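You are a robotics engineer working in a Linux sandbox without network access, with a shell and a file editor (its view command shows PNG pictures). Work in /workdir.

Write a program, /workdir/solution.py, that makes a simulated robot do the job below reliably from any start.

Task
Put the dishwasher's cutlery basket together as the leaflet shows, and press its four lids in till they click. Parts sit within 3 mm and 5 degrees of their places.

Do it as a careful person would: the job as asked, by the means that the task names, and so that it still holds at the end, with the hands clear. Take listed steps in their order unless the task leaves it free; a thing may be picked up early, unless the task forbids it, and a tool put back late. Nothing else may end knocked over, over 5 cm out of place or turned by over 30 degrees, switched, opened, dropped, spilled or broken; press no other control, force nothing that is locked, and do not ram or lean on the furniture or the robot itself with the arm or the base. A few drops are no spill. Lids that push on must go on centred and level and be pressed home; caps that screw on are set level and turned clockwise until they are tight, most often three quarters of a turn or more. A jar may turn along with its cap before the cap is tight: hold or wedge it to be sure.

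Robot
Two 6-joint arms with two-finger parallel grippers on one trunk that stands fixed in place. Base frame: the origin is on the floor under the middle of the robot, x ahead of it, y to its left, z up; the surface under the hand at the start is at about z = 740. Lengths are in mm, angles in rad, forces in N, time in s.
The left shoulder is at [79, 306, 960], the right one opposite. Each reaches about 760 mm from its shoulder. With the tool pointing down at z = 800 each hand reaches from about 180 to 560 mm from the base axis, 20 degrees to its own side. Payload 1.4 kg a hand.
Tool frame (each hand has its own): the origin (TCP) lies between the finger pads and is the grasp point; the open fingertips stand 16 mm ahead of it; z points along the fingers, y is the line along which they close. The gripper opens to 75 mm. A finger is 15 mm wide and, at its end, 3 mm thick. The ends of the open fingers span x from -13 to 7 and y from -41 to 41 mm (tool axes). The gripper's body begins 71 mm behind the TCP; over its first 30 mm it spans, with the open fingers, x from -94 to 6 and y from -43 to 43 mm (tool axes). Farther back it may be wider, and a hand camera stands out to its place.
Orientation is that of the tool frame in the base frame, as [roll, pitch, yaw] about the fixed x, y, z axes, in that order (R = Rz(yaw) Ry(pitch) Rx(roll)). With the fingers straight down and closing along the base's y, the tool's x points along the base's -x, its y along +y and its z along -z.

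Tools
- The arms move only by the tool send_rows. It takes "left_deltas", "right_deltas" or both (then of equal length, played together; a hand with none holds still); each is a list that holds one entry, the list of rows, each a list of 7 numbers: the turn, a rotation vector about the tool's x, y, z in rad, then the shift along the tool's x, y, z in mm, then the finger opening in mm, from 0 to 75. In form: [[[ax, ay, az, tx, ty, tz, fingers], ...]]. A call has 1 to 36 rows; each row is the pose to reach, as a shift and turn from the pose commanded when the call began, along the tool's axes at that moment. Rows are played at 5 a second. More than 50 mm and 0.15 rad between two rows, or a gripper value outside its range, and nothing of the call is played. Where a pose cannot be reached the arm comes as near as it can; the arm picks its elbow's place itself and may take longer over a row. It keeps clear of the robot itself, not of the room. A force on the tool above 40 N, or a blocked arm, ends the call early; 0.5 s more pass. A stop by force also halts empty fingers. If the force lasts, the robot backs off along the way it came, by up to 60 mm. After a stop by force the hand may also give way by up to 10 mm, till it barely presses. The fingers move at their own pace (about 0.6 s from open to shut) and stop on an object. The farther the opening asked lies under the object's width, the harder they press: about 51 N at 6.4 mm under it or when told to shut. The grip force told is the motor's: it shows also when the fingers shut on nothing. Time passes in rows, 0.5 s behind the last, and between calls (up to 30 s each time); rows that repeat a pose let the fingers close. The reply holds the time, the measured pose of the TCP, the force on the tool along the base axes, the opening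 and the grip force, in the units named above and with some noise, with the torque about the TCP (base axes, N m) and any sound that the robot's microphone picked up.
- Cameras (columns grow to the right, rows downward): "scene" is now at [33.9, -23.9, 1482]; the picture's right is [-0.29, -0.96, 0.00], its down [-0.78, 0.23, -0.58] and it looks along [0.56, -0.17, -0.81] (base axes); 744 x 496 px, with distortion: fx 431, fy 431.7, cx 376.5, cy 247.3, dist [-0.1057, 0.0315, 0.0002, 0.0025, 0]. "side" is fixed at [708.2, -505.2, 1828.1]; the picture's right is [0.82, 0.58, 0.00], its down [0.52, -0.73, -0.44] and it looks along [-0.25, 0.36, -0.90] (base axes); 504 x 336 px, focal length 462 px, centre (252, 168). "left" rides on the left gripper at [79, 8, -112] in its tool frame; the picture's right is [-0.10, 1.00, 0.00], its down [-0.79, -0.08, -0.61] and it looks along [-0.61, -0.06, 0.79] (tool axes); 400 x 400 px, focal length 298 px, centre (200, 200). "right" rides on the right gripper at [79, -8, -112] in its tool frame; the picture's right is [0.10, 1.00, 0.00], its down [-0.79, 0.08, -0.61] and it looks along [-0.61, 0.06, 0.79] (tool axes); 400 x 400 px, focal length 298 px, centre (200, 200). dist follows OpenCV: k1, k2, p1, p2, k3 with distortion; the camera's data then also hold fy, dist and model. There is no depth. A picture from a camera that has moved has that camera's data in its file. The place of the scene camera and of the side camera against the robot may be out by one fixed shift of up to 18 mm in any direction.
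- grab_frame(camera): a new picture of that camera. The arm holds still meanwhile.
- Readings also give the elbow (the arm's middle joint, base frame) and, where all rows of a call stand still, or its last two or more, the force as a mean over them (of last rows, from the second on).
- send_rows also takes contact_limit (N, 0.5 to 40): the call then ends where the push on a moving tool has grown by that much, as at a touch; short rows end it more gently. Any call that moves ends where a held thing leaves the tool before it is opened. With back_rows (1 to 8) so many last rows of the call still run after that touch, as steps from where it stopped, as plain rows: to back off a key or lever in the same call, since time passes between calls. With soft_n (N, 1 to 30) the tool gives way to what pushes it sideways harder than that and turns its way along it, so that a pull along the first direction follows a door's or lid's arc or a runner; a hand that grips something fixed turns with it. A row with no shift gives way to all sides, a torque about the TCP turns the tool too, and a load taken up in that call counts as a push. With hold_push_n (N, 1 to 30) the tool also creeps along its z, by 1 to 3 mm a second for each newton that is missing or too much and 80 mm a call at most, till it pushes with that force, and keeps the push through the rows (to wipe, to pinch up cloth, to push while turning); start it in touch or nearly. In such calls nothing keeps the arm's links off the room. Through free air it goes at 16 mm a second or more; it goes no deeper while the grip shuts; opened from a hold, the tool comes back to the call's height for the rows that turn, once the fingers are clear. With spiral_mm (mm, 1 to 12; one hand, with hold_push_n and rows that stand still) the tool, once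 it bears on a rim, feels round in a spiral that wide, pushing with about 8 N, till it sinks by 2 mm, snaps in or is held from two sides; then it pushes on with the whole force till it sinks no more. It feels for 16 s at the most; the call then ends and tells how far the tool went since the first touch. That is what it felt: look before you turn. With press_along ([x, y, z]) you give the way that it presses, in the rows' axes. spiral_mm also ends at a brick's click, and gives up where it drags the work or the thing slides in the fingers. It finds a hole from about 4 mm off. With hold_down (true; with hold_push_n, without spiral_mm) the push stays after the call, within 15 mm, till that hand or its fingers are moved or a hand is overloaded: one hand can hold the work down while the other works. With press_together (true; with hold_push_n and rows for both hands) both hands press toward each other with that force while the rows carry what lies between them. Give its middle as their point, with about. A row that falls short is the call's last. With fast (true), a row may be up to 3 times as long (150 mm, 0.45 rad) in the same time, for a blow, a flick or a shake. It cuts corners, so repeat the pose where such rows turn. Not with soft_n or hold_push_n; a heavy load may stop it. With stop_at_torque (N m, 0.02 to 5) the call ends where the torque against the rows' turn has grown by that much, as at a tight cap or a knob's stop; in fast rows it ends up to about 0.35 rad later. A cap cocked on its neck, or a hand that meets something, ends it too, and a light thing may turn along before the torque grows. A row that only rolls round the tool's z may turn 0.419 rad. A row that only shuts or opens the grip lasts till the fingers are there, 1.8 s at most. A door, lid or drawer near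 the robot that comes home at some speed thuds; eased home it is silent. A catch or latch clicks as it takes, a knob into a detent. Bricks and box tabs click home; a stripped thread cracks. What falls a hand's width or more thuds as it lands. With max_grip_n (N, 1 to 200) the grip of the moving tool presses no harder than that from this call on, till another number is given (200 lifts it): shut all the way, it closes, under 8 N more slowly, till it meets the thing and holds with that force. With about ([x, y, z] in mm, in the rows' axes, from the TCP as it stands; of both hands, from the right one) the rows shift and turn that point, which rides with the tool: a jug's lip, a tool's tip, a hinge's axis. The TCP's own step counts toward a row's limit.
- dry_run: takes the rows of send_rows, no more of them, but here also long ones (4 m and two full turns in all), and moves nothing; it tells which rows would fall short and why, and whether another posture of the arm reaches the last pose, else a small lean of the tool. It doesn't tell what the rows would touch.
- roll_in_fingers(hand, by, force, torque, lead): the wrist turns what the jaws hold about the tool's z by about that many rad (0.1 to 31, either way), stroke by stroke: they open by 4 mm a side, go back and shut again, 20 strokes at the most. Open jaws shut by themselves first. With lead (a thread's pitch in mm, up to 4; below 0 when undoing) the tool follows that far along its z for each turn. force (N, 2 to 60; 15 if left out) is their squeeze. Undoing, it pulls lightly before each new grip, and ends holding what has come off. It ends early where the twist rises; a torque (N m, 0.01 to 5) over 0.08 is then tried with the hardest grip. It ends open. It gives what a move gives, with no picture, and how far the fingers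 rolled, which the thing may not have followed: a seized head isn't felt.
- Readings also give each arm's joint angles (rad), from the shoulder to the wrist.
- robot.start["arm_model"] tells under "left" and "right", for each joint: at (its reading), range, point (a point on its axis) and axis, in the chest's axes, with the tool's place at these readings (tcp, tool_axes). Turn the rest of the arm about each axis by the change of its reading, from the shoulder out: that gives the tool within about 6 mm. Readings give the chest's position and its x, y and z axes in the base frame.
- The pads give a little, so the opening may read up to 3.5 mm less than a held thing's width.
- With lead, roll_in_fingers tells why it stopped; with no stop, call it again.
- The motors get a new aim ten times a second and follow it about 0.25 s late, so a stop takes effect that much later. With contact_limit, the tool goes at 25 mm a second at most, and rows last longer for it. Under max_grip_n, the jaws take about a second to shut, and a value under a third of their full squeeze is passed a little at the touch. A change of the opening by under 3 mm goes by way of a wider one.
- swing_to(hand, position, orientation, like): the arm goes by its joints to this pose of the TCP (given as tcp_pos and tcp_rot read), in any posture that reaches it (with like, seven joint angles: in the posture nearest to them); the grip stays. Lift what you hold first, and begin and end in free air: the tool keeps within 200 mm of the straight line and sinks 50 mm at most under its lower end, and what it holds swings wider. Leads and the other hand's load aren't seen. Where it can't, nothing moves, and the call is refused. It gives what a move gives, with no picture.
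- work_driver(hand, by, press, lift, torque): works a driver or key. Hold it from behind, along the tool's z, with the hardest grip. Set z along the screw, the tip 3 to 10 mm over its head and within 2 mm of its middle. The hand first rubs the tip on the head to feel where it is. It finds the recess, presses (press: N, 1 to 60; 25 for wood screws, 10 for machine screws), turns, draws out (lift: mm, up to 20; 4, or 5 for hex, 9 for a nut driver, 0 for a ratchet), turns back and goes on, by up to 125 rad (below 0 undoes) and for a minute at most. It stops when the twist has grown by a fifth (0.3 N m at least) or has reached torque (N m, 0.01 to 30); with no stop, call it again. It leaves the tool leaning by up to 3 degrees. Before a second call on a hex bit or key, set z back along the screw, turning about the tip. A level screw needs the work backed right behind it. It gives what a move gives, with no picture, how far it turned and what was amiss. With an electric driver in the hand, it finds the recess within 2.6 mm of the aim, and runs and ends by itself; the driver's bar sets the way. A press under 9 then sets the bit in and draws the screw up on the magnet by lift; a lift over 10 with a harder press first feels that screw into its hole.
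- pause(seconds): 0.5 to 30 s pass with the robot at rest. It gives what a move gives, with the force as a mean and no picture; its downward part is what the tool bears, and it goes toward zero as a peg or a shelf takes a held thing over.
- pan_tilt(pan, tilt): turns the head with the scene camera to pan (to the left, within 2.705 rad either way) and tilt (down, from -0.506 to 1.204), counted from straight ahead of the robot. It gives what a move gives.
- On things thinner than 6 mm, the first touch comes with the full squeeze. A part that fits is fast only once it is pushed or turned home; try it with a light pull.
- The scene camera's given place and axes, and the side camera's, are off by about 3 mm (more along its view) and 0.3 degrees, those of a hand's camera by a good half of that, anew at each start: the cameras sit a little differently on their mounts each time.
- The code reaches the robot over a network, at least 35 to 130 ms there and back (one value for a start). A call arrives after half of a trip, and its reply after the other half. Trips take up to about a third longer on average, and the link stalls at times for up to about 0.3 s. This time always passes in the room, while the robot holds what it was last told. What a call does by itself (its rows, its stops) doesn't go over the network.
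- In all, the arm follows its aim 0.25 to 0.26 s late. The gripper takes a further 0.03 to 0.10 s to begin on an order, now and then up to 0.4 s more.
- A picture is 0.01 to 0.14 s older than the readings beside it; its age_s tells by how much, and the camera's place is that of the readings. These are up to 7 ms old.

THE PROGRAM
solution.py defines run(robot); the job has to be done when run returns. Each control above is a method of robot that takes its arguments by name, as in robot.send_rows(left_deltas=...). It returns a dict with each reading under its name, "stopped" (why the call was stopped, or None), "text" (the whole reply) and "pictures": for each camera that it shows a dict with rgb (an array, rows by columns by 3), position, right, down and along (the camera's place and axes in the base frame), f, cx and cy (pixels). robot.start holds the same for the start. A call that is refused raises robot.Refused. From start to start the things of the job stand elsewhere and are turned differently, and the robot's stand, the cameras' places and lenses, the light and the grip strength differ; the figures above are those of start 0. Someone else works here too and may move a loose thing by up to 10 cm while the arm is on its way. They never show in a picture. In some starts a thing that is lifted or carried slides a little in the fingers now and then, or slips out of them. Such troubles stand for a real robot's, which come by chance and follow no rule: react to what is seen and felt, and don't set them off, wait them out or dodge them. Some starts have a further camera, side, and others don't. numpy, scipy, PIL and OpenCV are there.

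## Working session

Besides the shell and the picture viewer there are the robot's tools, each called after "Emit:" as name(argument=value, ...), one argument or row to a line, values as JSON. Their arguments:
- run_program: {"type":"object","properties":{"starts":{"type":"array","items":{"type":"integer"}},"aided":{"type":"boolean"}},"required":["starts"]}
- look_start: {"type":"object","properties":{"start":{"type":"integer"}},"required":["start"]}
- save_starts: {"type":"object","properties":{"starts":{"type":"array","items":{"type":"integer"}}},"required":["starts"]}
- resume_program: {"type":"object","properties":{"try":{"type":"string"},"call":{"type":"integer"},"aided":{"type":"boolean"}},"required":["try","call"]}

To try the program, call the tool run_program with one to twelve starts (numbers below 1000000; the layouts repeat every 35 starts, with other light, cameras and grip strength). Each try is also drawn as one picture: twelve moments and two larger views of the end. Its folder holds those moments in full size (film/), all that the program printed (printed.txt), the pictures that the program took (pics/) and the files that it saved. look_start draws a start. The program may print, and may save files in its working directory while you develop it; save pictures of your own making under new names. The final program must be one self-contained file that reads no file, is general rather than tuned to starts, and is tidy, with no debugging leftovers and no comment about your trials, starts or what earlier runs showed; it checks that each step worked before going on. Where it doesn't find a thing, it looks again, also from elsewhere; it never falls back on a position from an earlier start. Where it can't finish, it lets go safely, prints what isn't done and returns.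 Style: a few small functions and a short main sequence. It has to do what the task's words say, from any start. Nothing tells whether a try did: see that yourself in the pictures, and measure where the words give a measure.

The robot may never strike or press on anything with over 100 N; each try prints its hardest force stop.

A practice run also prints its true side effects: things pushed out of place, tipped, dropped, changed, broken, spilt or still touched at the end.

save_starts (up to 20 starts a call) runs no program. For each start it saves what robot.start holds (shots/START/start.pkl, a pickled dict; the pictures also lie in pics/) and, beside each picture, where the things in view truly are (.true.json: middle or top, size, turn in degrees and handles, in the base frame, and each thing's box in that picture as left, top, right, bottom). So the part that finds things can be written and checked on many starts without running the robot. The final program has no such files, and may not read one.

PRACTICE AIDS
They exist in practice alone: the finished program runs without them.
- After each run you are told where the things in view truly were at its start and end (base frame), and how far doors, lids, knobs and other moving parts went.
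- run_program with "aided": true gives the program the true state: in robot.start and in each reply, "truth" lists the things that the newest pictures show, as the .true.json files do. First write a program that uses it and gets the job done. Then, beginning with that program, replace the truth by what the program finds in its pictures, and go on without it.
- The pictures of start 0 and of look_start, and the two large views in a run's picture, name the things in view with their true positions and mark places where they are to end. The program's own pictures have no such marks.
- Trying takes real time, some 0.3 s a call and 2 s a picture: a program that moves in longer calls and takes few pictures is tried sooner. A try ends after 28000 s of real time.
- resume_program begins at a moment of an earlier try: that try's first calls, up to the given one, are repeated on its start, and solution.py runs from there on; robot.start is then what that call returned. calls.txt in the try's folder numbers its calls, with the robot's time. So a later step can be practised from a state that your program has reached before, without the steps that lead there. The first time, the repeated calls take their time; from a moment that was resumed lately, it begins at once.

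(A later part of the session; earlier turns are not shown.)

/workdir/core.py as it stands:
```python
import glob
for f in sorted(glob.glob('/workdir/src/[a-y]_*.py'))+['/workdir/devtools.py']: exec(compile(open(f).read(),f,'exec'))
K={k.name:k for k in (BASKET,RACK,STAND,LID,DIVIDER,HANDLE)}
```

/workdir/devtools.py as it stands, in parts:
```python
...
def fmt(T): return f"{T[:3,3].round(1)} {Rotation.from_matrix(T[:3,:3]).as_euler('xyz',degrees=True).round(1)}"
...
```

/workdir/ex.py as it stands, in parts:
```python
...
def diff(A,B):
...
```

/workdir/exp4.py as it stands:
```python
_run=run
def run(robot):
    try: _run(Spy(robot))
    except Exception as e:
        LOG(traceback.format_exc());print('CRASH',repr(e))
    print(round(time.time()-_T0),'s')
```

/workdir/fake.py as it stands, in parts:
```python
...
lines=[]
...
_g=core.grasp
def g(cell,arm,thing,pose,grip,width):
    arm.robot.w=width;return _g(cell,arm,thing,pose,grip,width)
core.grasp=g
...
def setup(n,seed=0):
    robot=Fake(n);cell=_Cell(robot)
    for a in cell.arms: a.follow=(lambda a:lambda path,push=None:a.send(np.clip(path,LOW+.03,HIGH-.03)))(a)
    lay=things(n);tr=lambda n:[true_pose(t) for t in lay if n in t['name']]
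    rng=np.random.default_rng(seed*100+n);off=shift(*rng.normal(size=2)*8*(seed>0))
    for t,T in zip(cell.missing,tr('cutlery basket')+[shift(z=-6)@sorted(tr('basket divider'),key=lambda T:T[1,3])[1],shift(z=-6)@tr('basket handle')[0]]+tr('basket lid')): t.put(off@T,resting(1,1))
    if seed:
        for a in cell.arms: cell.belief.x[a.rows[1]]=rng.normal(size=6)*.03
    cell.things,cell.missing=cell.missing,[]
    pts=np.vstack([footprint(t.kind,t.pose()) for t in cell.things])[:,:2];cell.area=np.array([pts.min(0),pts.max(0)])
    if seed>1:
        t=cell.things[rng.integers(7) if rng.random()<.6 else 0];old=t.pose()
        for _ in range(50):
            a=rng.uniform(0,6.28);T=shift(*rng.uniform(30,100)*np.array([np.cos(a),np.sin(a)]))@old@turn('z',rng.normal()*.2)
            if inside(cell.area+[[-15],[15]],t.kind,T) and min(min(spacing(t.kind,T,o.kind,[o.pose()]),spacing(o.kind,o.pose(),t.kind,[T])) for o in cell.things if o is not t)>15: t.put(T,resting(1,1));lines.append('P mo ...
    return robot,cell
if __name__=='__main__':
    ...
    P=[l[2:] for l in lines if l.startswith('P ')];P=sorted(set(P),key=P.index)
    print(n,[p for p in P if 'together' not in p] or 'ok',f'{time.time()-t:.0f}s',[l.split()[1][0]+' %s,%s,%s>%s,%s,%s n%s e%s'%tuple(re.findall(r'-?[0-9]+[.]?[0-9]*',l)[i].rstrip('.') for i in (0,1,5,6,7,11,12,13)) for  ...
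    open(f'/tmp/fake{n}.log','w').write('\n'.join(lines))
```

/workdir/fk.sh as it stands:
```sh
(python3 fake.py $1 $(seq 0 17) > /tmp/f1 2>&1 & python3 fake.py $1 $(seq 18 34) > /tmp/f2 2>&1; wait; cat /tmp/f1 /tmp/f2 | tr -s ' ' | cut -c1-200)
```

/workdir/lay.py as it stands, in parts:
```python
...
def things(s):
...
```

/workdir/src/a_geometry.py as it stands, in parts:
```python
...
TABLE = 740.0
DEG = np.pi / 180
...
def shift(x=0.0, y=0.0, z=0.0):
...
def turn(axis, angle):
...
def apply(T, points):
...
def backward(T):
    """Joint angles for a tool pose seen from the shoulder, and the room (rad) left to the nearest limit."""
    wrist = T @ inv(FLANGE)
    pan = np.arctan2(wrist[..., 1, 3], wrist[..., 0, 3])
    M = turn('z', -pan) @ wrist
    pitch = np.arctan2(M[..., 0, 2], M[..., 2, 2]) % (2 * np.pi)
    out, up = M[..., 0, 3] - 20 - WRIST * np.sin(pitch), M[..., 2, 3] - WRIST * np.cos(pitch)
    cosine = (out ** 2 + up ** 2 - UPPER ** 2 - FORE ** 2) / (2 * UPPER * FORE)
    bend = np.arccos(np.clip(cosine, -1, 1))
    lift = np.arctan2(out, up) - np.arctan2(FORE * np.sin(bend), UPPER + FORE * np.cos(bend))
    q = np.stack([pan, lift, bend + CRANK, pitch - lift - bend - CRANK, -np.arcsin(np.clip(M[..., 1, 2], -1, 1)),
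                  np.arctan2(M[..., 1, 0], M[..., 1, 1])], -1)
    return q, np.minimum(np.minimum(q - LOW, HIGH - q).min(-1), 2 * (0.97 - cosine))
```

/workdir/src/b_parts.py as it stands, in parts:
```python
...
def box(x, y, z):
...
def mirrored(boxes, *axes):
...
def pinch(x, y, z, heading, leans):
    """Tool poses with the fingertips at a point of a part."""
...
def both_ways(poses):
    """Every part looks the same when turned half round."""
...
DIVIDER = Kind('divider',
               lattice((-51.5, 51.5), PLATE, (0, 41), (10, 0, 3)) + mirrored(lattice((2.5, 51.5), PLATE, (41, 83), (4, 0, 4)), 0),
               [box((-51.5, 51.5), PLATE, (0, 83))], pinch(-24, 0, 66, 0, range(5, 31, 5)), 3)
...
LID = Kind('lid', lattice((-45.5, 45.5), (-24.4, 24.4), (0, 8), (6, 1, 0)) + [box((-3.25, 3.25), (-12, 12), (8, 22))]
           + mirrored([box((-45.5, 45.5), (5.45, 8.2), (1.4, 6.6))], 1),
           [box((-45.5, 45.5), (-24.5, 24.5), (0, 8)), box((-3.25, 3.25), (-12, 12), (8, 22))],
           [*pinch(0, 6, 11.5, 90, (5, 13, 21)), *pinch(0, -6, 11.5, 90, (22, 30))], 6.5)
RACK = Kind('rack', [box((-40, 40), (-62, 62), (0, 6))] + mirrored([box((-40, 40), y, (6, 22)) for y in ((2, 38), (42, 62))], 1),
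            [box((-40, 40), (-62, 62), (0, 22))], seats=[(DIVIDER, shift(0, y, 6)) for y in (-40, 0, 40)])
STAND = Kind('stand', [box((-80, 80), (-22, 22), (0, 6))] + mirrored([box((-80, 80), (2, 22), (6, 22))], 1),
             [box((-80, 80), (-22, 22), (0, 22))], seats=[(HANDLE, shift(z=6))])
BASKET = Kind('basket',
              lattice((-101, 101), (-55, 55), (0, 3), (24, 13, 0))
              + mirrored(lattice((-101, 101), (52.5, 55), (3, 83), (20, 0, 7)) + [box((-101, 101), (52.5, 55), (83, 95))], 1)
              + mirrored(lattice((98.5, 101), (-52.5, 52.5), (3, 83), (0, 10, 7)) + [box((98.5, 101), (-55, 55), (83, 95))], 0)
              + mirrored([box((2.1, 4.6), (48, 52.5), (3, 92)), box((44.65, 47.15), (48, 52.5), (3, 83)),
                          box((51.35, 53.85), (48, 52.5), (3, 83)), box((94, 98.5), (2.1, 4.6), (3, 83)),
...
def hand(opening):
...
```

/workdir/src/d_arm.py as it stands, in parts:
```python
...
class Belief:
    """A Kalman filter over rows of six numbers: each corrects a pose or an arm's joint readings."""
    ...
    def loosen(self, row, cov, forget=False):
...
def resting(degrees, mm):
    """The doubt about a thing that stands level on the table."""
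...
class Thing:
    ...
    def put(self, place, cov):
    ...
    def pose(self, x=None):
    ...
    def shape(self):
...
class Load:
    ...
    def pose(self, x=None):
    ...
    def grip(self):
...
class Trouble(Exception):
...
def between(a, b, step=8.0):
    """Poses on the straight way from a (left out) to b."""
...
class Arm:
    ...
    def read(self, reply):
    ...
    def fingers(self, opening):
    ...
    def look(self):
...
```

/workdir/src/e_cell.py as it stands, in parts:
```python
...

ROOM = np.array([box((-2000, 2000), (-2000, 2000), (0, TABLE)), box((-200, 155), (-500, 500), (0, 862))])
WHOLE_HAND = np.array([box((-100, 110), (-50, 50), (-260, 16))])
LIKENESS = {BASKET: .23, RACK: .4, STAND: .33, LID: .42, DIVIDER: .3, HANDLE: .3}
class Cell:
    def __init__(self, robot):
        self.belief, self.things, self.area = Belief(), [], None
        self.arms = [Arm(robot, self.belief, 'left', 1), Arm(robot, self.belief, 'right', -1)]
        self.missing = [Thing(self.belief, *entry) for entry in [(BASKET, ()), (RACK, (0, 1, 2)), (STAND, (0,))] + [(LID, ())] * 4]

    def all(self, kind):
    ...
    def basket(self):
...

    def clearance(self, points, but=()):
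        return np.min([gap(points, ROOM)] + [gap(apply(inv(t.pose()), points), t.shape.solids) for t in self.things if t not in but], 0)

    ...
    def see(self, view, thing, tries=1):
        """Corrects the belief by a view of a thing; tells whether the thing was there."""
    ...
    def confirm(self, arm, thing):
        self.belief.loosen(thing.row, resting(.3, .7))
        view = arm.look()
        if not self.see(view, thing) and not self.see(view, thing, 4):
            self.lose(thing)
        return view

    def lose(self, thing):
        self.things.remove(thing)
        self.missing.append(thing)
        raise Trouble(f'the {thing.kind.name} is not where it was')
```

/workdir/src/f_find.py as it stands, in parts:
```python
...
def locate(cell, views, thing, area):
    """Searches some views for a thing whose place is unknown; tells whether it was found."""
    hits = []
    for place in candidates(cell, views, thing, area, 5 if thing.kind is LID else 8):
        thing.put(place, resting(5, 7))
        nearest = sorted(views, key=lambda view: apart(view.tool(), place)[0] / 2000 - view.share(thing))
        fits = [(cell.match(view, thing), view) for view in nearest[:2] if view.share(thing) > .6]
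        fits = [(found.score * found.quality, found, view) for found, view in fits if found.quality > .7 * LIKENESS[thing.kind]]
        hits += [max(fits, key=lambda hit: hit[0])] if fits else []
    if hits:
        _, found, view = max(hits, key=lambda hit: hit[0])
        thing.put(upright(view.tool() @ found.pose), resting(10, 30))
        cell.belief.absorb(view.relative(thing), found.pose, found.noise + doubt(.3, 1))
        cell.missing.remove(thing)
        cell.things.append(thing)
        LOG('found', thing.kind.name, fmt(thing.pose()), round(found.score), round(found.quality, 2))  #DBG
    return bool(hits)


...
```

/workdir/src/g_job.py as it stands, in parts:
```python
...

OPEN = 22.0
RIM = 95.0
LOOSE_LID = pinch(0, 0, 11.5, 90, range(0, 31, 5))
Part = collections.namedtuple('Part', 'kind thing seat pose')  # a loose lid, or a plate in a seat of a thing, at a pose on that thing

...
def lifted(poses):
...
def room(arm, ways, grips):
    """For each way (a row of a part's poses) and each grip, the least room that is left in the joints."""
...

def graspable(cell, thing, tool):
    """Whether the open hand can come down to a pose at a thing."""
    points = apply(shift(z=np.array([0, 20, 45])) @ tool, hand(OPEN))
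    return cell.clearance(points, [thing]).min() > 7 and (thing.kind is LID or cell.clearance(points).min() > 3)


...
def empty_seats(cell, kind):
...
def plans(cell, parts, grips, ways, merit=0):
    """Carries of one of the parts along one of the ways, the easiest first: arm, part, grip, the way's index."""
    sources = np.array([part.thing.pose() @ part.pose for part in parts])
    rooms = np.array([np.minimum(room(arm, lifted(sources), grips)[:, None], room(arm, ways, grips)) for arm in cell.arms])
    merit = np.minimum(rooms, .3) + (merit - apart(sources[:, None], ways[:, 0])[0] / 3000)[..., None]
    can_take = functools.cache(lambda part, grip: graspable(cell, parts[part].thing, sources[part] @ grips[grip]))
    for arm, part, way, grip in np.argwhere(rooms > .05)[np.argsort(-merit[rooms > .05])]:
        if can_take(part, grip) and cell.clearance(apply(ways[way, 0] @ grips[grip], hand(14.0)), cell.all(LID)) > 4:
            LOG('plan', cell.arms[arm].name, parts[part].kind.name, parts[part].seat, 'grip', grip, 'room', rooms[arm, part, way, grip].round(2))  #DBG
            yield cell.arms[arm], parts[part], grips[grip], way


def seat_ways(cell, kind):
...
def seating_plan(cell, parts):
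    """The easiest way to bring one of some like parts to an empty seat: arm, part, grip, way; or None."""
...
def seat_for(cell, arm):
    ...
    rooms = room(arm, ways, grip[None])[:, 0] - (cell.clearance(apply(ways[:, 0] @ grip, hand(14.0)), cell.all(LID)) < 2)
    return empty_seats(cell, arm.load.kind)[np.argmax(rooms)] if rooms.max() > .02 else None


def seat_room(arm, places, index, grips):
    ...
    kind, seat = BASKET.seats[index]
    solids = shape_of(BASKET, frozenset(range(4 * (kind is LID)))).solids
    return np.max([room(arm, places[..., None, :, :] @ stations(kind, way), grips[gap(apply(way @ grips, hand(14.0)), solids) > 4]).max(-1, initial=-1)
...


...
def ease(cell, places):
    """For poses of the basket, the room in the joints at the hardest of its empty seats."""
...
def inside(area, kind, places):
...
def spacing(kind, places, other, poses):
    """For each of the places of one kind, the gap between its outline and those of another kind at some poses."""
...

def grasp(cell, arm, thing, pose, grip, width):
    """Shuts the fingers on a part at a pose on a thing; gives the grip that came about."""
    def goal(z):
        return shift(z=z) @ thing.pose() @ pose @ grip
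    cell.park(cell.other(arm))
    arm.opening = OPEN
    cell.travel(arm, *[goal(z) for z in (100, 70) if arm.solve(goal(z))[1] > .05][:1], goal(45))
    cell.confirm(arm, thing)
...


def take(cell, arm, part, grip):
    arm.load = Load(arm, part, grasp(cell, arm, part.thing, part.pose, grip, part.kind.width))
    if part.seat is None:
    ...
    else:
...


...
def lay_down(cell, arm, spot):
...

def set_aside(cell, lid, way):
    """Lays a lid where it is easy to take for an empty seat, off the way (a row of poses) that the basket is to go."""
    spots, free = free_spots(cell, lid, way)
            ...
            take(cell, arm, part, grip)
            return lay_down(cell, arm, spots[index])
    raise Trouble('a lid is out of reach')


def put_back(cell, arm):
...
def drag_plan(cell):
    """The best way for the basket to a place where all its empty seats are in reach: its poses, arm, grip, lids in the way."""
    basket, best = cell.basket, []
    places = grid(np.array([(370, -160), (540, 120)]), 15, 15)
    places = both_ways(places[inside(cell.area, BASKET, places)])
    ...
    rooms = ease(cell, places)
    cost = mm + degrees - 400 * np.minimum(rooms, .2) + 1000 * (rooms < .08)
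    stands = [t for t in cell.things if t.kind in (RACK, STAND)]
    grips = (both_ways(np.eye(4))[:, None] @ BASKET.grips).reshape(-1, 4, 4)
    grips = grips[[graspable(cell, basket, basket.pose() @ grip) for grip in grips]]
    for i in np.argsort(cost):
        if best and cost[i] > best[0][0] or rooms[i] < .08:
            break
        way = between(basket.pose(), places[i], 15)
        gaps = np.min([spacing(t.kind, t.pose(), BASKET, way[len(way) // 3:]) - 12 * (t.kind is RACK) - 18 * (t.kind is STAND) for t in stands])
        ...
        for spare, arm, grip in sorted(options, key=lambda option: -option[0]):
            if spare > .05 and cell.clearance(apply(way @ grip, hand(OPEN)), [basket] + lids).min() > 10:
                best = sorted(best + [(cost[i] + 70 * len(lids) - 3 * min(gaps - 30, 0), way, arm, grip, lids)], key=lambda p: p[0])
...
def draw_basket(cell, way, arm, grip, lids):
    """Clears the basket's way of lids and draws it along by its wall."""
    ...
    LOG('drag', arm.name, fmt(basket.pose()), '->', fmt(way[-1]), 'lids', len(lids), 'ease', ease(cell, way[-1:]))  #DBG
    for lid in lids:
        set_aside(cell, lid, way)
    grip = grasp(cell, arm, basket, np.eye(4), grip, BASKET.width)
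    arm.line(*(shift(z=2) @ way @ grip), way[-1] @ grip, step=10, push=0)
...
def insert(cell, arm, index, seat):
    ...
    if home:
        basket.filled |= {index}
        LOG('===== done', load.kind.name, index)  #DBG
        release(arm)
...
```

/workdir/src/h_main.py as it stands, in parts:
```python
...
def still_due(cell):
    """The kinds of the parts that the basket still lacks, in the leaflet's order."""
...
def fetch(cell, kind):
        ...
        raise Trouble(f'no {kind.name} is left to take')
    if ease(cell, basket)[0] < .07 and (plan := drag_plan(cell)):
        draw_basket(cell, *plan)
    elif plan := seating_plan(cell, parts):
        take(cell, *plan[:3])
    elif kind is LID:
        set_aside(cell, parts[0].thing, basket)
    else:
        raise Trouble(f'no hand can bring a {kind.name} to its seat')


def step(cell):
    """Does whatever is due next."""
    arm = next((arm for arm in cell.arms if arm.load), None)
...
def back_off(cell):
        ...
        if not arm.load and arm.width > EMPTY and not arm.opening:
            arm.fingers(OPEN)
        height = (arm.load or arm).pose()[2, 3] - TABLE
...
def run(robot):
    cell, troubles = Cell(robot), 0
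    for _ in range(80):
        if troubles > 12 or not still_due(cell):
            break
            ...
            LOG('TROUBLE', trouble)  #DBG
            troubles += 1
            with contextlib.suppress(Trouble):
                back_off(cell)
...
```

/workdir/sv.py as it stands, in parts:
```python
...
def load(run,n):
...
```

View /workdir/v/sv.png

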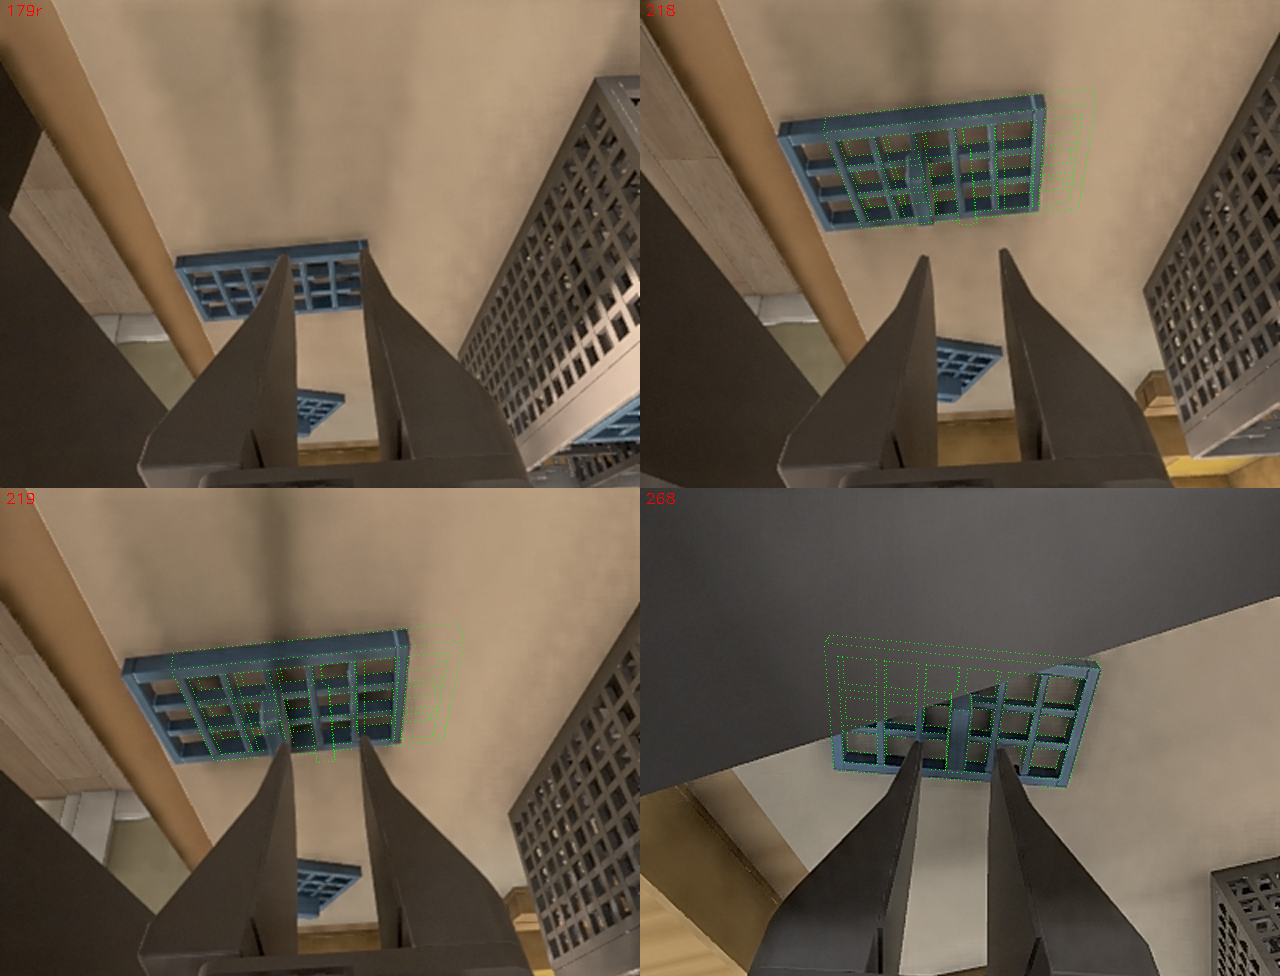

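```bash
cd /workdir && ls runs/024_start11/film | head -20; grep "out of reach, appr" runs/024_*/log.txt | cut -c1-400; python3 - <<'E'
from sv import *
for n in (267,268):
    d,v,sh,oth=load('024_start11',n);print(fmt(d['tool']),fmt(d['tool']@d['mount']))
import cv2
a=cv2.imread('start0/pics/000_side.png');b=cv2.imread('runs/024_start11/film/'+sorted(__import__('os').listdir('runs/024_start11/film'))[-1]);print(a.shape,b.shape)
E
python3 sv.py 024_start11 267r 268r
```

```text
00_0s.png
01_25s.png
02_60s.png
03_82s.png
04_105s.png
05_138s.png
06_173s.png
07_222s.png
08_282s.png
09_332s.png
10_413s.png
11_500s.png
runs/024_start11/log.txt:[ 644 c262]   !! None ["right hand out of reach, approached as far as the arm can: row 8 (row 8: the arm would meet the robot's body; short by 2.0 mm and 0.122 rad)"]
runs/024_start12/log.txt:[ 551 c232]   !! None ["left hand out of reach, approached as far as the arm can: row 5 (row 5: the arm would meet the robot's body; short by 9.0 mm and 0.017 rad)"]
[ 224.7 -242.1  811.5] [-180.     0.1  155.3] [ 148.9 -214.9  923.4] [142.1   0.1  70.9]
[ 224.  -241.6  789.2] [179.9  -0.  155.1] [ 148.4 -214.7  901.3] [142.2  -0.1  70.7]
(336, 504, 3) (400, 640, 3)
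```

View /workdir/runs/024_start11/film.png

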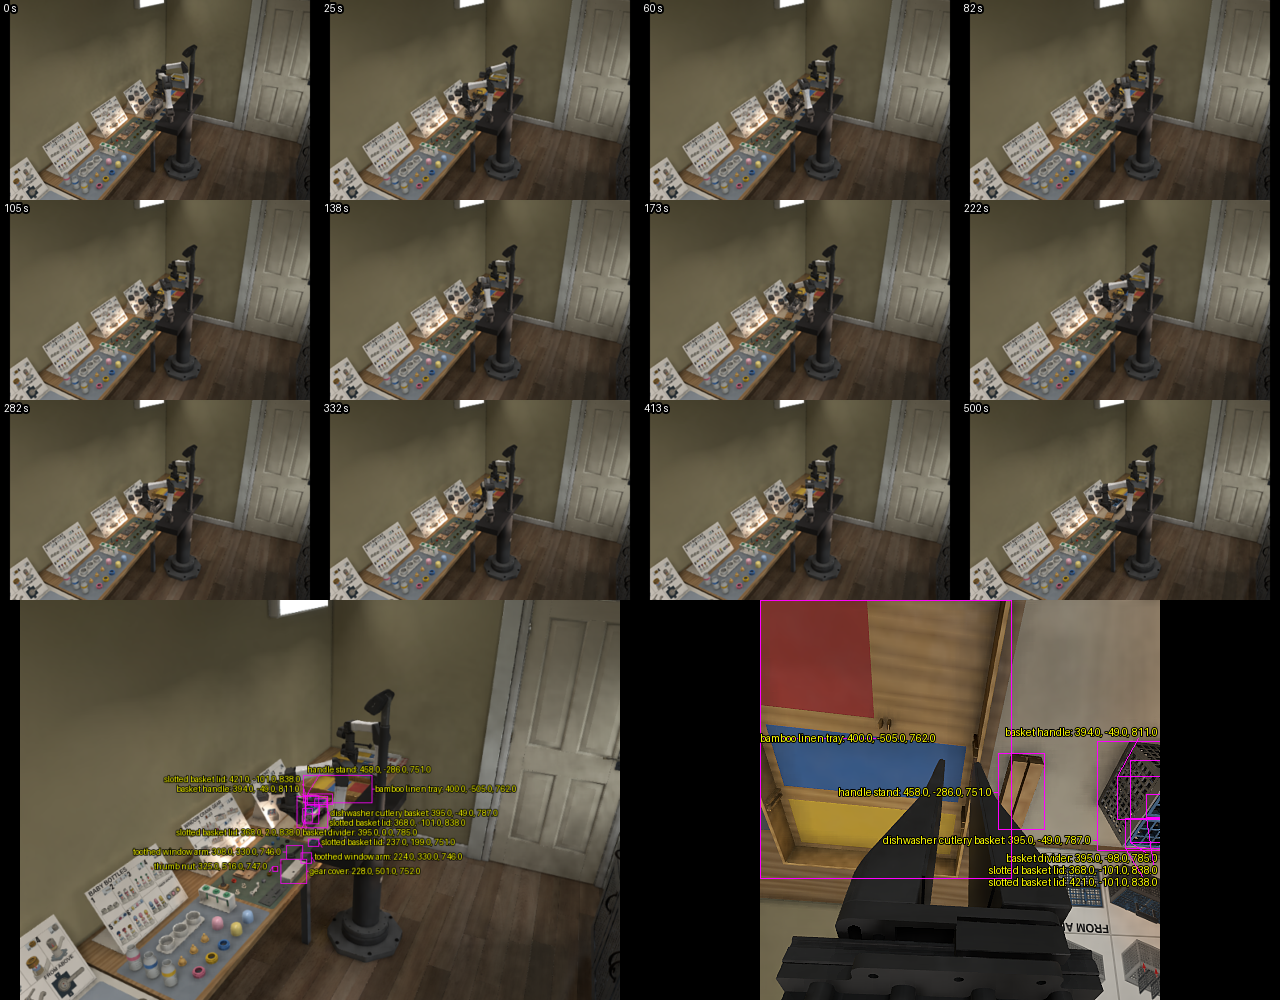

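```bash
cd /workdir && python3 - <<'E'
from sv import *
for n in (267,268):
    d,v,sh,oth=load('024_start11',n)
    g=v.rgb.astype(float);C=d['tool']@d['mount']
    pts=[]
    for c in list(range(5,90,10))+list(range(320,395,10)):
        col=cv2.GaussianBlur(g.mean(2),(0,0),1.5)[:250,c];r=np.argmax(np.diff(col)>3);pts.append((c,r+1))
    pts=np.array(pts);print(pts.T)
    rays=np.c_[(pts-v.centre)/v.focal,np.ones(len(pts))]@C[:3,:3].T
    print(C[:3,3],(rays[:,0]/-rays[:,2]).round(2))
E
grep -B6 "out of reach, appr" runs/024_start12/log.txt | cut -c1-150 | grep -v see; cat runs/024_start12/calls.txt | sed -n 230,233p
```

```text
[[  5  15  25  35  45  55  65  75  85 320 330 340 350 360 370 380 390]
 [197 207 218 136 132 128 125 121 118  38  35  31  28  24  21  17  14]]
[ 148.87 -214.94  923.42] [0.45 0.51 0.58 0.26 0.26 0.26 0.26 0.26 0.26 0.27 0.28 0.27 0.28 0.27 0.28 0.27 0.28]
[[  5  15  25  35  45  55  65  75  85 320 330 340 350 360 370 380 390]
 [191 188   1 181 177 173 170 167 164  90  87  84  81  78  74  71  68]]
[ 148.39 -214.66  901.3 ] [ 0.42  0.42 -0.09  0.42  0.42  0.42  0.42  0.42  0.42  0.43  0.43  0.43  0.43  0.43  0.43  0.43  0.43]
[ 535 c227] TROUBLE the lid is not where it was
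[ 538 c228] travel right [ 260. -400. 1000.] [180.   0. 180.] arc 0 spare 46.0
[ 544 c229] travel left [207.8 219.5 977.7] [180.   10.  154.7] arc 0 spare 75.8
[ 549 c231] travel left [164.1 256.9 944.4] [180.   10.  162.4] arc 0 spare 31.0
[ 551 c232]   !! None ["left hand out of reach, approached as far as the arm can: row 5 (row 5: the arm would meet the robot's body; short by 9.0 mm a
230 377.6 s send_rows
231 377.7 s grab_frame
232 379.4 s send_rows
233 379.5 s grab_frame
```

```bash
cd /workdir && grep "found\|plan\|aside\|drag\|=====" runs/024_start11/log.txt | tr -s ' ' | cut -c1-120 | tail -32; cat > t20.py <<'E'
from fake import *
robot,cell=setup(11,0)
cell.basket.put(shift(395,-49,740)@turn('z',90*DEG),resting(1,1));cell.basket.filled=frozenset(range(8))-{6}
print([fmt(cell.basket.pose()@s) for k,s in BASKET.seats[4:]])
for l in cell.all(LID):
    if l.pose()[1,3]<150: cell.things.remove(l)
for t in cell.things:
    if t.kind in(RACK,STAND): t.filled=frozenset()
ways=seat_ways(cell,LID)
for arm in cell.arms:
    print(arm.name,room(arm,ways,LID.grips))
print(np.array([[cell.clearance(apply(w[0]@g,hand(14.)),cell.all(LID)).round(1) for g in LID.grips] for w in ways]))
print('ease',ease(cell,cell.basket.pose()[None]))
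lid=cell.all(LID)[0]
for arm in cell.arms: print(arm.name,room(arm,lifted(both_ways(lid.pose())),LOOSE_LID))
print(np.array([[graspable(cell,lid,p@g) for g in LOOSE_LID] for p in both_ways(lid.pose())]))
E
python3 t20.py
```

```text
[ 18 c9] found lid [254.3 43.3 740. ] [-0. 0. 6.6] 8 0.4
[ 18 c9] found lid [269.2 -59.8 740. ] [ 0. 0. -1.6] 7 0.45
[ 39 c18] found lid [ 225. -238.4 740. ] [-0. -0. 66.] 19 0.7
[ 40 c18] found lid [ 674.1 -196.3 740. ] [-0. 0. 3.9] 2 0.34
[ 59 c18] found basket [413.1 -52. 740. ] [ 0. 0. 88.3] 48 0.27
[ 65 c18] found rack [398.8 138.3 740. ] [ 0. -0. 12.] 25 0.38
[ 68 c18] found stand [ 464.7 -294.6 740. ] [-0. 0. -1.7] 17 1.11
[ 69 c18] plan left divider 0 grip 4 room 0.66
[ 144 c51] ===== done divider 2
[ 148 c54] plan left divider 1 grip 4 room 0.54
[ 215 c89] ===== done divider 1
[ 220 c92] plan left divider 2 grip 5 room 0.43
[ 285 c123] ===== done divider 0
[ 290 c126] plan right handle 0 grip 0 room 0.47
[ 365 c163] ===== done handle 3
[ 370 c166] plan left lid None grip 3 room 0.44
[ 437 c192] ===== done lid 7
[ 442 c195] plan left lid None grip 2 room 0.7
[ 461 c202] found lid [246.9 -54.3 740. ] [-0. 0. 1.7] 4 0.37
[ 480 c207] plan left lid None grip 3 room 0.45
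[ 513 c219] found lid [232.4 -53.5 740. ] [0. 0. 1.3] 10 0.5
[ 538 c224] plan left lid None grip 3 room 0.45
[ 611 c249] ===== done lid 5
[ 617 c252] plan right lid None grip 0 room 0.44
[ 617 c252] plan right lid None grip 0 room 0.41
[ 617 c252] plan right lid None grip 0 room 0.38
[ 689 c281] ===== done lid 4
['[ 422.  -100.5  827. ] [ 0.  0. 90.]', '[ 368.  -100.5  827. ] [ 0.  0. 90.]', '[422.    2.5 827. ] [ 0.  0. 90.]', '[368.    2.5 827. ] [ 0.  0. 90.]']
left [[-0.44 -0.49 -0.58 -0.78 -1.2 ]
 [ 0.29  0.52  0.73  0.77  0.96]]
right [[-0.4  -0.48 -0.87 -1.06 -1.47]
 [ 0.18  0.45  0.66  0.7   0.9 ]]
[[ 0.   0.   0.   6.5 10.5]
 [12.5 11.8  7.4  0.   0. ]]
ease [0.73]
left [[ 0.53  0.48  0.42  0.37  0.33  0.29  0.26]
 [ 0.08  0.   -0.08 -0.15 -0.23 -0.3  -0.37]]
right [[-0.62 -0.63 -0.65 -0.67 -0.78 -1.11 -1.45]
 [-0.74 -0.41 -0.09  0.22  0.52  0.81  1.06]]
[[ True  True  True  True  True  True  True]
 [ True  True  True  True  True  True  True]]
```

```bash
cd /workdir && cp -r src old/src_024 && python3 - <<'E'
def sub(p,a,b,n=1):
    p='src/'+p;s=open(p).read();assert s.count(a)>=1,(p,a);open(p,'w').write(s.replace(a,b))
sub('f_find.py',"if found.quality > .7 * LIKENESS[thing.kind]]","\n                if found.quality > .7 * LIKENESS[thing.kind] and found.score > 6]")
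sub('f_find.py',"for found, view in fits \n","for found, view in fits\n")
sub('e_cell.py',"ROOM = np.array([box((-2000, 2000), (-2000, 2000), (0, TABLE)), box((-200, 155), (-500, 500), (0, 862))])",
"""BODY = [box((-200, 158), (-500, 500), (0, 862))] + mirrored([box((0, 125), (245, 355), (862, 1020))], 1)
ROOM = np.array(BODY + [box((-2000, 2000), (-2000, 2000), (0, TABLE))])""")
sub('e_cell.py',"""        self.belief.loosen(thing.row, resting(.3, .7))
        view = arm.look()
        if not self.see(view, thing) and not self.see(view, thing, 4):""","""        self.belief.loosen(thing.row, resting(2, 6) if thing.kind is LID else resting(.3, .7))
        view = arm.look()
        if not self.see(view, thing, 3 if thing.kind is LID else 1) and not self.see(view, thing, 4):""")
sub('e_cell.py',"self.belief, self.things, self.area = Belief(), [], None","self.belief, self.things, self.area, self.setbacks = Belief(), [], None, 0")
sub('g_job.py',"""OPEN = 22.0
RIM = 95.0
LOOSE_LID = pinch(0, 0, 11.5, 90, range(0, 31, 5))
""","""RIM = 95.0
LOOSE_LID = np.vstack([pinch(0, 0, 11.5, heading, range(0, 31, 5)) for heading in (90, 0)])
""")
sub('g_job.py','''def graspable(cell, thing, tool):
    """Whether the open hand can come down to a pose at a thing."""
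    points = apply(shift(z=np.array([0, 20, 45])) @ tool, hand(OPEN))
''','''def crosswise(kind, grip):
    return kind is LID and abs(grip[1, 1]) > .7


def width_at(kind, grip):
    return 24.0 if crosswise(kind, grip) else kind.width


def opening_for(kind, grip):
    return width_at(kind, grip) + 18


def graspable(cell, thing, tool, opening):
    """Whether the open hand can come down to a pose at a thing."""
    points = apply(shift(z=np.array([0, 20, 45])) @ tool, hand(opening))
''')
sub('g_job.py','''    can_take = functools.cache(lambda part, grip: graspable(cell, parts[part].thing, sources[part] @ grips[grip]))
''','''    merit += .1 * cell.setbacks * np.random.default_rng(cell.setbacks).random((*merit.shape[:2], 1, len(grips)))
    openings = [opening_for(parts[0].kind, grip) for grip in grips]
    can_take = functools.cache(lambda part, grip: graspable(cell, parts[part].thing, sources[part] @ grips[grip], openings[grip]))
''')
sub('g_job.py',"cell.clearance(apply(ways[way, 0] @ grips[grip], hand(14.0)), cell.all(LID)) > 4:","cell.clearance(apply(ways[way, 0] @ grips[grip], hand(openings[grip] - 10)), cell.all(LID)) > 4:")
sub('g_job.py',"    return empty_seats(cell, arm.load.kind)[np.argmax(rooms)] if rooms.max() > .02 else None","    if rooms.max() > .02 and not crosswise(arm.load.kind, grip):\n        return empty_seats(cell, arm.load.kind)[np.argmax(rooms)]")
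sub('g_job.py',"frozenset(range(4 * (kind is LID)))","frozenset(range(8 * (kind is LID))) - {index}")
sub('g_job.py','''def grasp(cell, arm, thing, pose, grip, width):
    """Shuts the fingers on a part at a pose on a thing; gives the grip that came about."""''','''def grasp(cell, arm, part, grip):
    """Shuts the fingers on a part; gives the grip that came about."""
    thing, width = part.thing, width_at(part.kind, grip)
''')
sub('g_job.py',"return shift(z=z) @ thing.pose() @ pose @ grip","return shift(z=z) @ thing.pose() @ part.pose @ grip")
sub('g_job.py',"    arm.opening = OPEN\n","    arm.opening = opening_for(part.kind, grip)\n")
sub('g_job.py',"grasp(cell, arm, part.thing, part.pose, grip, part.kind.width)","grasp(cell, arm, part, grip)")
sub('g_job.py',"grasp(cell, arm, basket, np.eye(4), grip, BASKET.width)","grasp(cell, arm, Part(BASKET, basket, None, np.eye(4)), grip)")
sub('g_job.py',"graspable(cell, basket, basket.pose() @ grip) for","graspable(cell, basket, basket.pose() @ grip, opening) for")
sub('g_job.py',"    basket, best = cell.basket, []\n","    basket, opening, best = cell.basket, opening_for(BASKET, None), []\n")
sub('g_job.py',"hand(OPEN)), [basket] + lids)","hand(opening)), [basket] + lids)")
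sub('g_job.py',"way = between(basket.pose(), places[i], 15)","way = np.vstack([basket.pose()[None], between(basket.pose(), places[i], 15)])")
sub('h_main.py',"arm.fingers(OPEN)","arm.fingers(arm.width + 15)")
sub('h_main.py',"""            step(cell)
""","""            step(cell)
""")
E
grep -n "OPEN" src/*.py; sed -n '/def drag_plan/,/^def advance/p' src/g_job.py | head -5
```

```text
def drag_plan(cell):
    """The best way for the basket to a place where all its empty seats are in reach: its poses, arm, grip, lids in the way."""
    basket, opening, best = cell.basket, opening_for(BASKET, None), []
    places = grid(np.array([(370, -160), (540, 120)]), 15, 15)
    places = both_ways(places[inside(cell.area, BASKET, places)])
```

```bash
cd /workdir && python3 - <<'E'
def sub(p,a,b,n=1):
    p='src/'+p;s=open(p).read();assert s.count(a)>=1,(p,a);open(p,'w').write(s.replace(a,b))
sub('g_job.py',"merit += .1 * cell.setbacks * np.random.default_rng(cell.setbacks).random((*merit.shape[:2], 1, len(grips)))","merit += .05 * cell.whim(2, len(parts), 1, len(grips))")
sub('e_cell.py','''    def clearance(self''','''    def whim(self, *shape):
        """Random numbers that grow with each setback, so that a plan that failed gives way to others."""
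        return self.setbacks * np.random.default_rng(self.setbacks).random(shape)

    def clearance(self''')
sub('g_job.py','''def set_aside(cell, lid, way):
    """Lays a lid where it is easy to take for an empty seat, off the way (a row of poses) that the basket is to go."""''','''def set_aside(cell, lid, way):
    """Lays a lid where it is easy to take for an empty seat, off the way (a row of poses) that the basket is to go, if that can be done."""''')
sub('g_job.py','''            return lay_down(cell, arm, spots[index])
    raise Trouble('a lid is out of reach')
''','''            lay_down(cell, arm, spots[index])
            return True
    return False
''')
sub('g_job.py','''    for lid in lids:
        set_aside(cell, lid, way)
''','''    if not all(set_aside(cell, lid, way) for lid in lids):
        raise Trouble('a lid cannot be cleared out of the way')
''')
sub('g_job.py','def drag_plan(cell):\n    """The best way for the basket to a place where all its empty seats are in reach:','def drag_plan(cell, least):\n    """The best way for the basket to a place with so much ease at least:')
sub('g_job.py',"+ 1000 * (rooms < .08)","+ 1000 * (rooms < least) + 20 * cell.whim(len(places))")
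sub('g_job.py',"or rooms[i] < .08:","or rooms[i] < least:")
sub('g_job.py',"        basket.filled |= {index}\n","        basket.filled, cell.setbacks = basket.filled | {index}, 0\n")
sub('h_main.py','''    if ease(cell, basket)[0] < .07 and (plan := drag_plan(cell)):
        draw_basket(cell, *plan)
    elif plan := seating_plan(cell, parts):
        take(cell, *plan[:3])
    elif kind is LID:
        set_aside(cell, parts[0].thing, basket)
    else:
        raise Trouble(f'no hand can bring a {kind.name} to its seat')
''','''    present = ease(cell, basket)[0]
    if present < (.055 if cell.basket.filled else .12) and (plan := drag_plan(cell, max(present + .05, .08))):
        draw_basket(cell, *plan)
    elif plan := seating_plan(cell, parts):
        take(cell, *plan[:3])
    elif kind is not LID or not any(set_aside(cell, lid, basket) for lid in cell.all(LID)):
        cell.lose(parts[0].thing, 'is out of reach')
''')
sub('e_cell.py','''    def lose(self, thing):''','''    def lose(self, thing, why='is not where it was'):''')
sub('e_cell.py',"raise Trouble(f'the {thing.kind.name} is not where it was')","raise Trouble(f'the {thing.kind.name} {why}')")
sub('h_main.py','''    cell, troubles = Cell(robot), 0
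    for _ in range(80):
        if troubles > 12 or not still_due(cell):''','''    cell = Cell(robot)
    for _ in range(100):
        if cell.setbacks > 8 or not still_due(cell):''')
sub('h_main.py',"            troubles += 1\n","            cell.setbacks += 1\n")
s=open('fake.py').read()
s=s.replace("""def g(cell,arm,thing,pose,grip,width):
    arm.robot.w=width;return _g(cell,arm,thing,pose,grip,width)""","""def g(cell,arm,part,grip):
    arm.robot.w=width_at(part.kind,grip);return _g(cell,arm,part,grip)
def _survey(cell): cell.things+=cell.missing;cell.missing=[]
core.survey=_survey
_fetch=core.fetch
def move(cell,t,rng):
    old=t.pose()
    for _ in range(50):
        a=rng.uniform(0,6.28);T=shift(*rng.uniform(40,100)*np.array([np.cos(a),np.sin(a)]))@old@turn('z',rng.normal()*.2)
        if inside(cell.area+[[-5,-30],[15,30]],t.kind,T) and min(min(spacing(t.kind,T,o.kind,[o.pose()]),spacing(o.kind,o.pose(),t.kind,[T])) for o in cell.things if o is not t)>15: t.put(T,resting(1,1));lines.append('P moved '+t.kind.name+str(len(cell.basket.filled)));break
def f(cell,kind):
    rng=cell.rng
    if cell.seed:
        b=cell.basket;b.put(b.pose()@shift(*rng.normal(size=2)*3)@turn('z',rng.normal()*.025),resting(1,1))
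        for a in cell.arms: cell.belief.x[a.rows[1]]+=rng.normal(size=6)*.006
    if cell.seed>1 and len(cell.basket.filled)==cell.when:
        cell.when=-1
        c=cell.all(LID) if kind is LID and rng.random()<.8 else [cell.basket] if rng.random()<.6 else cell.all(RACK if kind is DIVIDER else STAND)
        move(cell,c[rng.integers(len(c))],rng)
    _fetch(cell,kind)
core.fetch=f""")
i=s.index("    if seed>1:\n        t=cell.things");j=s.index("    return robot,cell")
s=s[:i]+"    cell.rng,cell.seed,cell.when=rng,seed,rng.integers(8)\n"+s[j:]
s=s.replace("""    print(n,[p for p in P""","""    if len(sys.argv)<4 or any('not put' in p or 'troub' in p for p in P) or sum(l.startswith('drag ') for l in lines)>1: print(n,[p for p in P""")
open('fake.py','w').write(s)
E
./build.sh devtools.py exp4.py; for s in 0 1 2 3; do echo seed $s; bash fk.sh $s; done
```

```text
seed 0
0 ok 5s ['r 560,-107,-95>460,-85,-120 n1 e0.1', 'l 460,-85,-120>445,-100,-120 n1 e0.36'] aside 3 rooms 0.28 spare -1.9
15 ok 2s ['r 525,-52,68>490,-25,75 n0 e0.11', 'l 490,-25,75>490,-10,75 n0 e0.23'] aside 1 rooms 0.09 spare -1.2
24 ok 3s ['r 615,-19,20>475,-25,60 n3 e0.12', 'r 475,-25,60>475,-10,60 n0 e0.23'] aside 4 rooms 0.14 spare -13.7
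33 ['trouble: the lid is out of reach', 'not put in: lid'] 4s [] aside 1 rooms 0.31 spare -21.2
seed 1
1 ['trouble: the lid is out of reach', 'not put in: lid'] 5s [] aside 2 rooms 0.2 spare -35.0
2 ok 2s ['r 503,19,-65.3>490,20,-90 n0 e0.3', 'l 503.1,26.1,-85.6>490,20,-90 n0 e0.3'] aside 1 rooms 0.21 spare -2.3
6 ok 3s ['r 519.5,-10.1,92.8>490,-10,90 n2 e0.28', 'r 493.3,-12.8,94.1>490,-10,90 n0 e0.28'] aside 2 rooms 0.15 spare -0.7
9 ok 4s ['r 552.4,-61.7,-86.5>460,-70,-105 n2 e0.24', 'r 468.4,-64.5,-108.5>460,-85,-105 n0 e0.37'] aside 2 rooms 0.26 spare -2.0
10 ok 3s ['r 541.5,-50.2,79.1>475,-40,75 n1 e0.17', 'l 481.3,-40.9,76>460,-40,75 n0 e0.35'] aside 2 rooms 0.22 spare -2.8
13 it):
 ~~~~~^^^^^^^^^^^^^^^^^^^^^^^^^^^^^^^^^^^^^^^^^^^^^^^^^^^^^^^^^^
 File "/workdir/src/g_job.py", line 77, in plans
 LOG('plan', cell.arms[arm].name, parts[part].kind.name, parts[part].seat, 'grip', grip, 'room', rooms[arm, part, way, grip].round(2)) #DBG
 ~~~^^^^^^^^^^^^^^^^^^^^^^^^^^^^^^^^^^^^^^^^^^^^^^^^^^^^^^^^^^^^^^^^^^^^^^^^^^^^^^^^^^^^^^^^^^^^^^^^^^^^^^^^^^^^^^^^^^^^^^^^^^^^^^^^^^
 File "/workdir/fake.py", line 19, in _log
 if len(lines)>9000: raise RuntimeError("loop")
 ^^^^^^^^^^^^^^^^^^^^^^^^^^
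RuntimeError: loop

18 ok 2s ['l 490.4,-75.1,165>445,-25,180 n0 e0.22', 'r 449.2,-22.8,174.9>445,-25,180 n0 e0.22'] aside 1 rooms 0.08 spare -1.9
23 ['trouble: there is no free spot for a lid'] 3s ['r 524.4,-114.5,176.1>415,-145,-150 n1 e0.21', 'r 525.8,-110.9,177.8>400,-130,-150 n1 e0.2'] aside 1 rooms 0.22 spare -4.1
24 ['trouble: the lid is out of reach'] 5s ['r 613.2,-25.9,21.4>475,-25,75 n3 e0.29'] aside 4 rooms 0.06 spare -13.6
33 ['trouble: the lid is out of reach', 'not put in: lid'] 5s [] aside 1 rooms 0.08 spare -4.9
34 ok 2s ['r 486.2,-114.7,-117.6>460,-115,-120 n0 e0.16', 'r 464.8,-110.5,-117.2>460,-115,-120 n0 e0.16'] aside 2 rooms 0.22 spare -2.0
seed 2
1 ['moved lid7'] 2s ['r 442.1,-93.6,31.6>445,-100,-0 n0 e0.29', 'r 464.5,-100,1.7>445,-100,-0 n0 e0.29'] aside 2 rooms 0.25 spare -9.6
2 ['moved basket3'] 2s ['r 513,-5.5,-63.7>505,5,-90 n0 e0.23', 'r 544.7,-0.1,-78.9>505,5,-90 n0 e0.23'] aside 1 rooms 0.31 spare -2.7
6 ['moved basket3'] 3s ['r 519.8,-5.5,94.4>490,-10,90 n2 e0.28', 'r 521.2,-57.1,96.6>490,-40,105 n0 e0.24'] aside 2 rooms 0.14 spare -2.9
9 it):
 ~~~~~^^^^^^^^^^^^^^^^^^^^^^^^^^^^^^^^^^^^^^^^^^^^^^^^^^^^^^^^^^
 File "/workdir/src/g_job.py", line 77, in plans
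 LOG('plan', cell.arms[arm].name, parts[part].kind.name, parts[part].seat, 'grip', grip, 'room', rooms[arm, part, way, grip].round(2)) #DBG
 ~~~^^^^^^^^^^^^^^^^^^^^^^^^^^^^^^^^^^^^^^^^^^^^^^^^^^^^^^^^^^^^^^^^^^^^^^^^^^^^^^^^^^^^^^^^^^^^^^^^^^^^^^^^^^^^^^^^^^^^^^^^^^^^^^^^^^
 File "/workdir/fake.py", line 19, in _log
 if len(lines)>9000: raise RuntimeError("loop")
 ^^^^^^^^^^^^^^^^^^^^^^^^^^
RuntimeError: loop

23 ['moved basket3'] 3s ['r 535.8,-107.8,175.6>430,-115,-135 n1 e0.25', 'r 497.4,-105.8,-156.4>445,-115,-135 n0 e0.2'] aside 2 rooms 0.09 spare -2.9
24 ['moved lid6', 'trouble: the lid is out of reach'] 8s ['r 613.3,-14,20.2>475,-25,75 n3 e0.29'] aside 4 rooms 0.05 spare -12.8
25 ['moved lid4'] 3s ['r 485,-128,-140.5>460,-130,-135 n1 e0.2', 'r 464.6,-129.4,-138.3>460,-130,-135 n0 e0.2'] aside 2 rooms 0.05 spare -30.6
27 ['moved lid5', 'trouble: the lid is out of reach', 'not put in: lid'] 5s ['r 521.6,-125.1,12.4>415,-115,15 n1 e0.13'] aside 1 rooms 0.29 spare -7.2
29 ['moved basket1'] 2s ['l 563.5,93.7,-104.7>520,95,-105 n1 e0.23', 'l 575.3,98.2,-109.6>520,80,-120 n0 e0.2', 'l 526.3,71,-121.6>520,80,-120 n0 e0.2'] aside 1 rooms 0.15 spare -2.1
31 ['moved basket1'] 3s ['l 519.2,29.2,-77.6>490,35,-90 n0 e0.18', 'l 527.6,35.5,-93.3>490,35,-90 n0 e0.18', 'l 498,42.1,-91.1>475,35,-90 n0 e0.36'] aside 2 rooms 0.15 spare -15.7
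seed 3
5 ['moved basket3'] 3s ['r 578,-31.1,-3.6>460,5,0 n2 e0.19', 'r 510,-1.9,0.9>460,5,-0 n0 e0.3'] aside 3 rooms 0.1 spare -1.9
6 it):
 ~~~~~^^^^^^^^^^^^^^^^^^^^^^^^^^^^^^^^^^^^^^^^^^^^^^^^^^^^^^^^^^
 File "/workdir/src/g_job.py", line 77, in plans
 LOG('plan', cell.arms[arm].name, parts[part].kind.name, parts[part].seat, 'grip', grip, 'room', rooms[arm, part, way, grip].round(2)) #DBG
 ~~~^^^^^^^^^^^^^^^^^^^^^^^^^^^^^^^^^^^^^^^^^^^^^^^^^^^^^^^^^^^^^^^^^^^^^^^^^^^^^^^^^^^^^^^^^^^^^^^^^^^^^^^^^^^^^^^^^^^^^^^^^^^^^^^^^^
 File "/workdir/fake.py", line 19, in _log
 if len(lines)>9000: raise RuntimeError("loop")
 ^^^^^^^^^^^^^^^^^^^^^^^^^^
RuntimeError: loop

19 ['moved basket2'] 2s ['r 428.2,-157.2,-177.5>430,-100,-135 n0 e0.2', 'l 464.7,-66.6,-113>445,-85,-105 n0 e0.25'] aside 1 rooms 0.19 spare -0.4
24 ['moved stand3'] 2s ['r 600.2,6.3,21.7>460,20,-0 n1 e0.24', 'r 467.3,12.5,5.2>460,5,0 n0 e0.3', 'r 456.4,1,-8>460,5,0 n0 e0.3'] aside 2 rooms 0.15 spare 0.0
25 ['moved basket3'] 2s ['r 459.3,-118.1,-144.9>460,-115,-120 n0 e0.16', 'r 507.2,-121,-115.5>505,-130,-105 n0 e0.21'] aside 1 rooms 0.1 spare -1.7
29 ['moved lid5'] 2s ['l 561.7,86.5,-102.1>520,95,-105 n1 e0.23', 'l 529.7,91.3,-101.6>520,95,-105 n0 e0.23'] aside 1 rooms 0.32 spare -2.9
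33 ['moved lid4', 'trouble: the lid is out of reach', 'not put in: lid'] 3s [] aside 0 rooms 0.42 spare -2.2
34 ['moved basket1'] 3s ['r 478.6,-108.9,-114.4>460,-115,-120 n0 e0.16', 'r 531.3,-151.8,-114.6>460,-115,-120 n0 e0.16'] aside 2 rooms 0.17 spare -2.6
```

```bash
cd /workdir && sed -i 's/2 \* (0.97 - cosine))/0.995 - cosine)/' src/a_geometry.py && sed -i 's/if len(lines)>9000: raise RuntimeError("loop")/if len(lines)>90000: raise RuntimeError("loop")/' fake.py && cat > t20.py <<'E'
from fake import *
import sys
robot,cell=setup(int(sys.argv[2]),int(sys.argv[1]));core.Cell=lambda r:cell
core.run(robot)
print([l for l in lines if l.startswith('P ')][-3:])
for l in lines:
    if l.startswith('travel') and float(l.split()[-1])<-8: print(' '.join(lines[lines.index(l)-1].split())[:100],'\n  ',' '.join(l.split()))
if cell.all(LID):
  print(fmt(cell.basket.pose()),cell.basket.filled,[fmt(l.pose()) for l in cell.all(LID)],cell.area.ravel())
  ways=seat_ways(cell,LID)
  for arm in cell.arms:
    print(arm.name,room(arm,ways,LID.grips))
  print(np.array([[cell.clearance(apply(w[0]@g,hand(14.5)),cell.all(LID)).round(1) for g in LID.grips] for w in ways]))
  print('ease',ease(cell,cell.basket.pose()[None]))
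  lid=cell.all(LID)[0]
  for arm in cell.arms: print(arm.name,room(arm,lifted(both_ways(lid.pose())),LOOSE_LID))
  print(np.array([[graspable(cell,lid,p@g,opening_for(LID,g)) for g in LOOSE_LID] for p in both_ways(lid.pose())])*1)
E
for a in "0 33" "1 1" "1 13" "2 27"; do echo "== $a"; python3 t20.py $a; done
```

```text
== 0 33
['P trouble: the lid is out of reach', 'P trouble: the lid is out of reach', 'P not put in: lid']
grasp lid miss [-0. -0. -0. 0. 0. -0.] after [-0. -0. -0. 0. 0. -0.] width 6.5 
   travel right [ 218.1 -215.6 817.5] [-180. 0. -90.] arc 0.5 spare -21.2
== 1 1
['P trouble: the lid is out of reach', 'P trouble: the lid is out of reach', 'P not put in: lid']
plan right lid None grip 2 room 0.37 
   travel right [ 249.4 -286. 866.4] [180. 21. -90.] arc 0.5 spare -35.0
== 1 13
['P trouble: the lid is out of reach', 'P trouble: the lid is out of reach', 'P the basket is put together']
== 2 27
['P trouble: the lid is out of reach', 'P trouble: the lid is out of reach', 'P not put in: lid']
```

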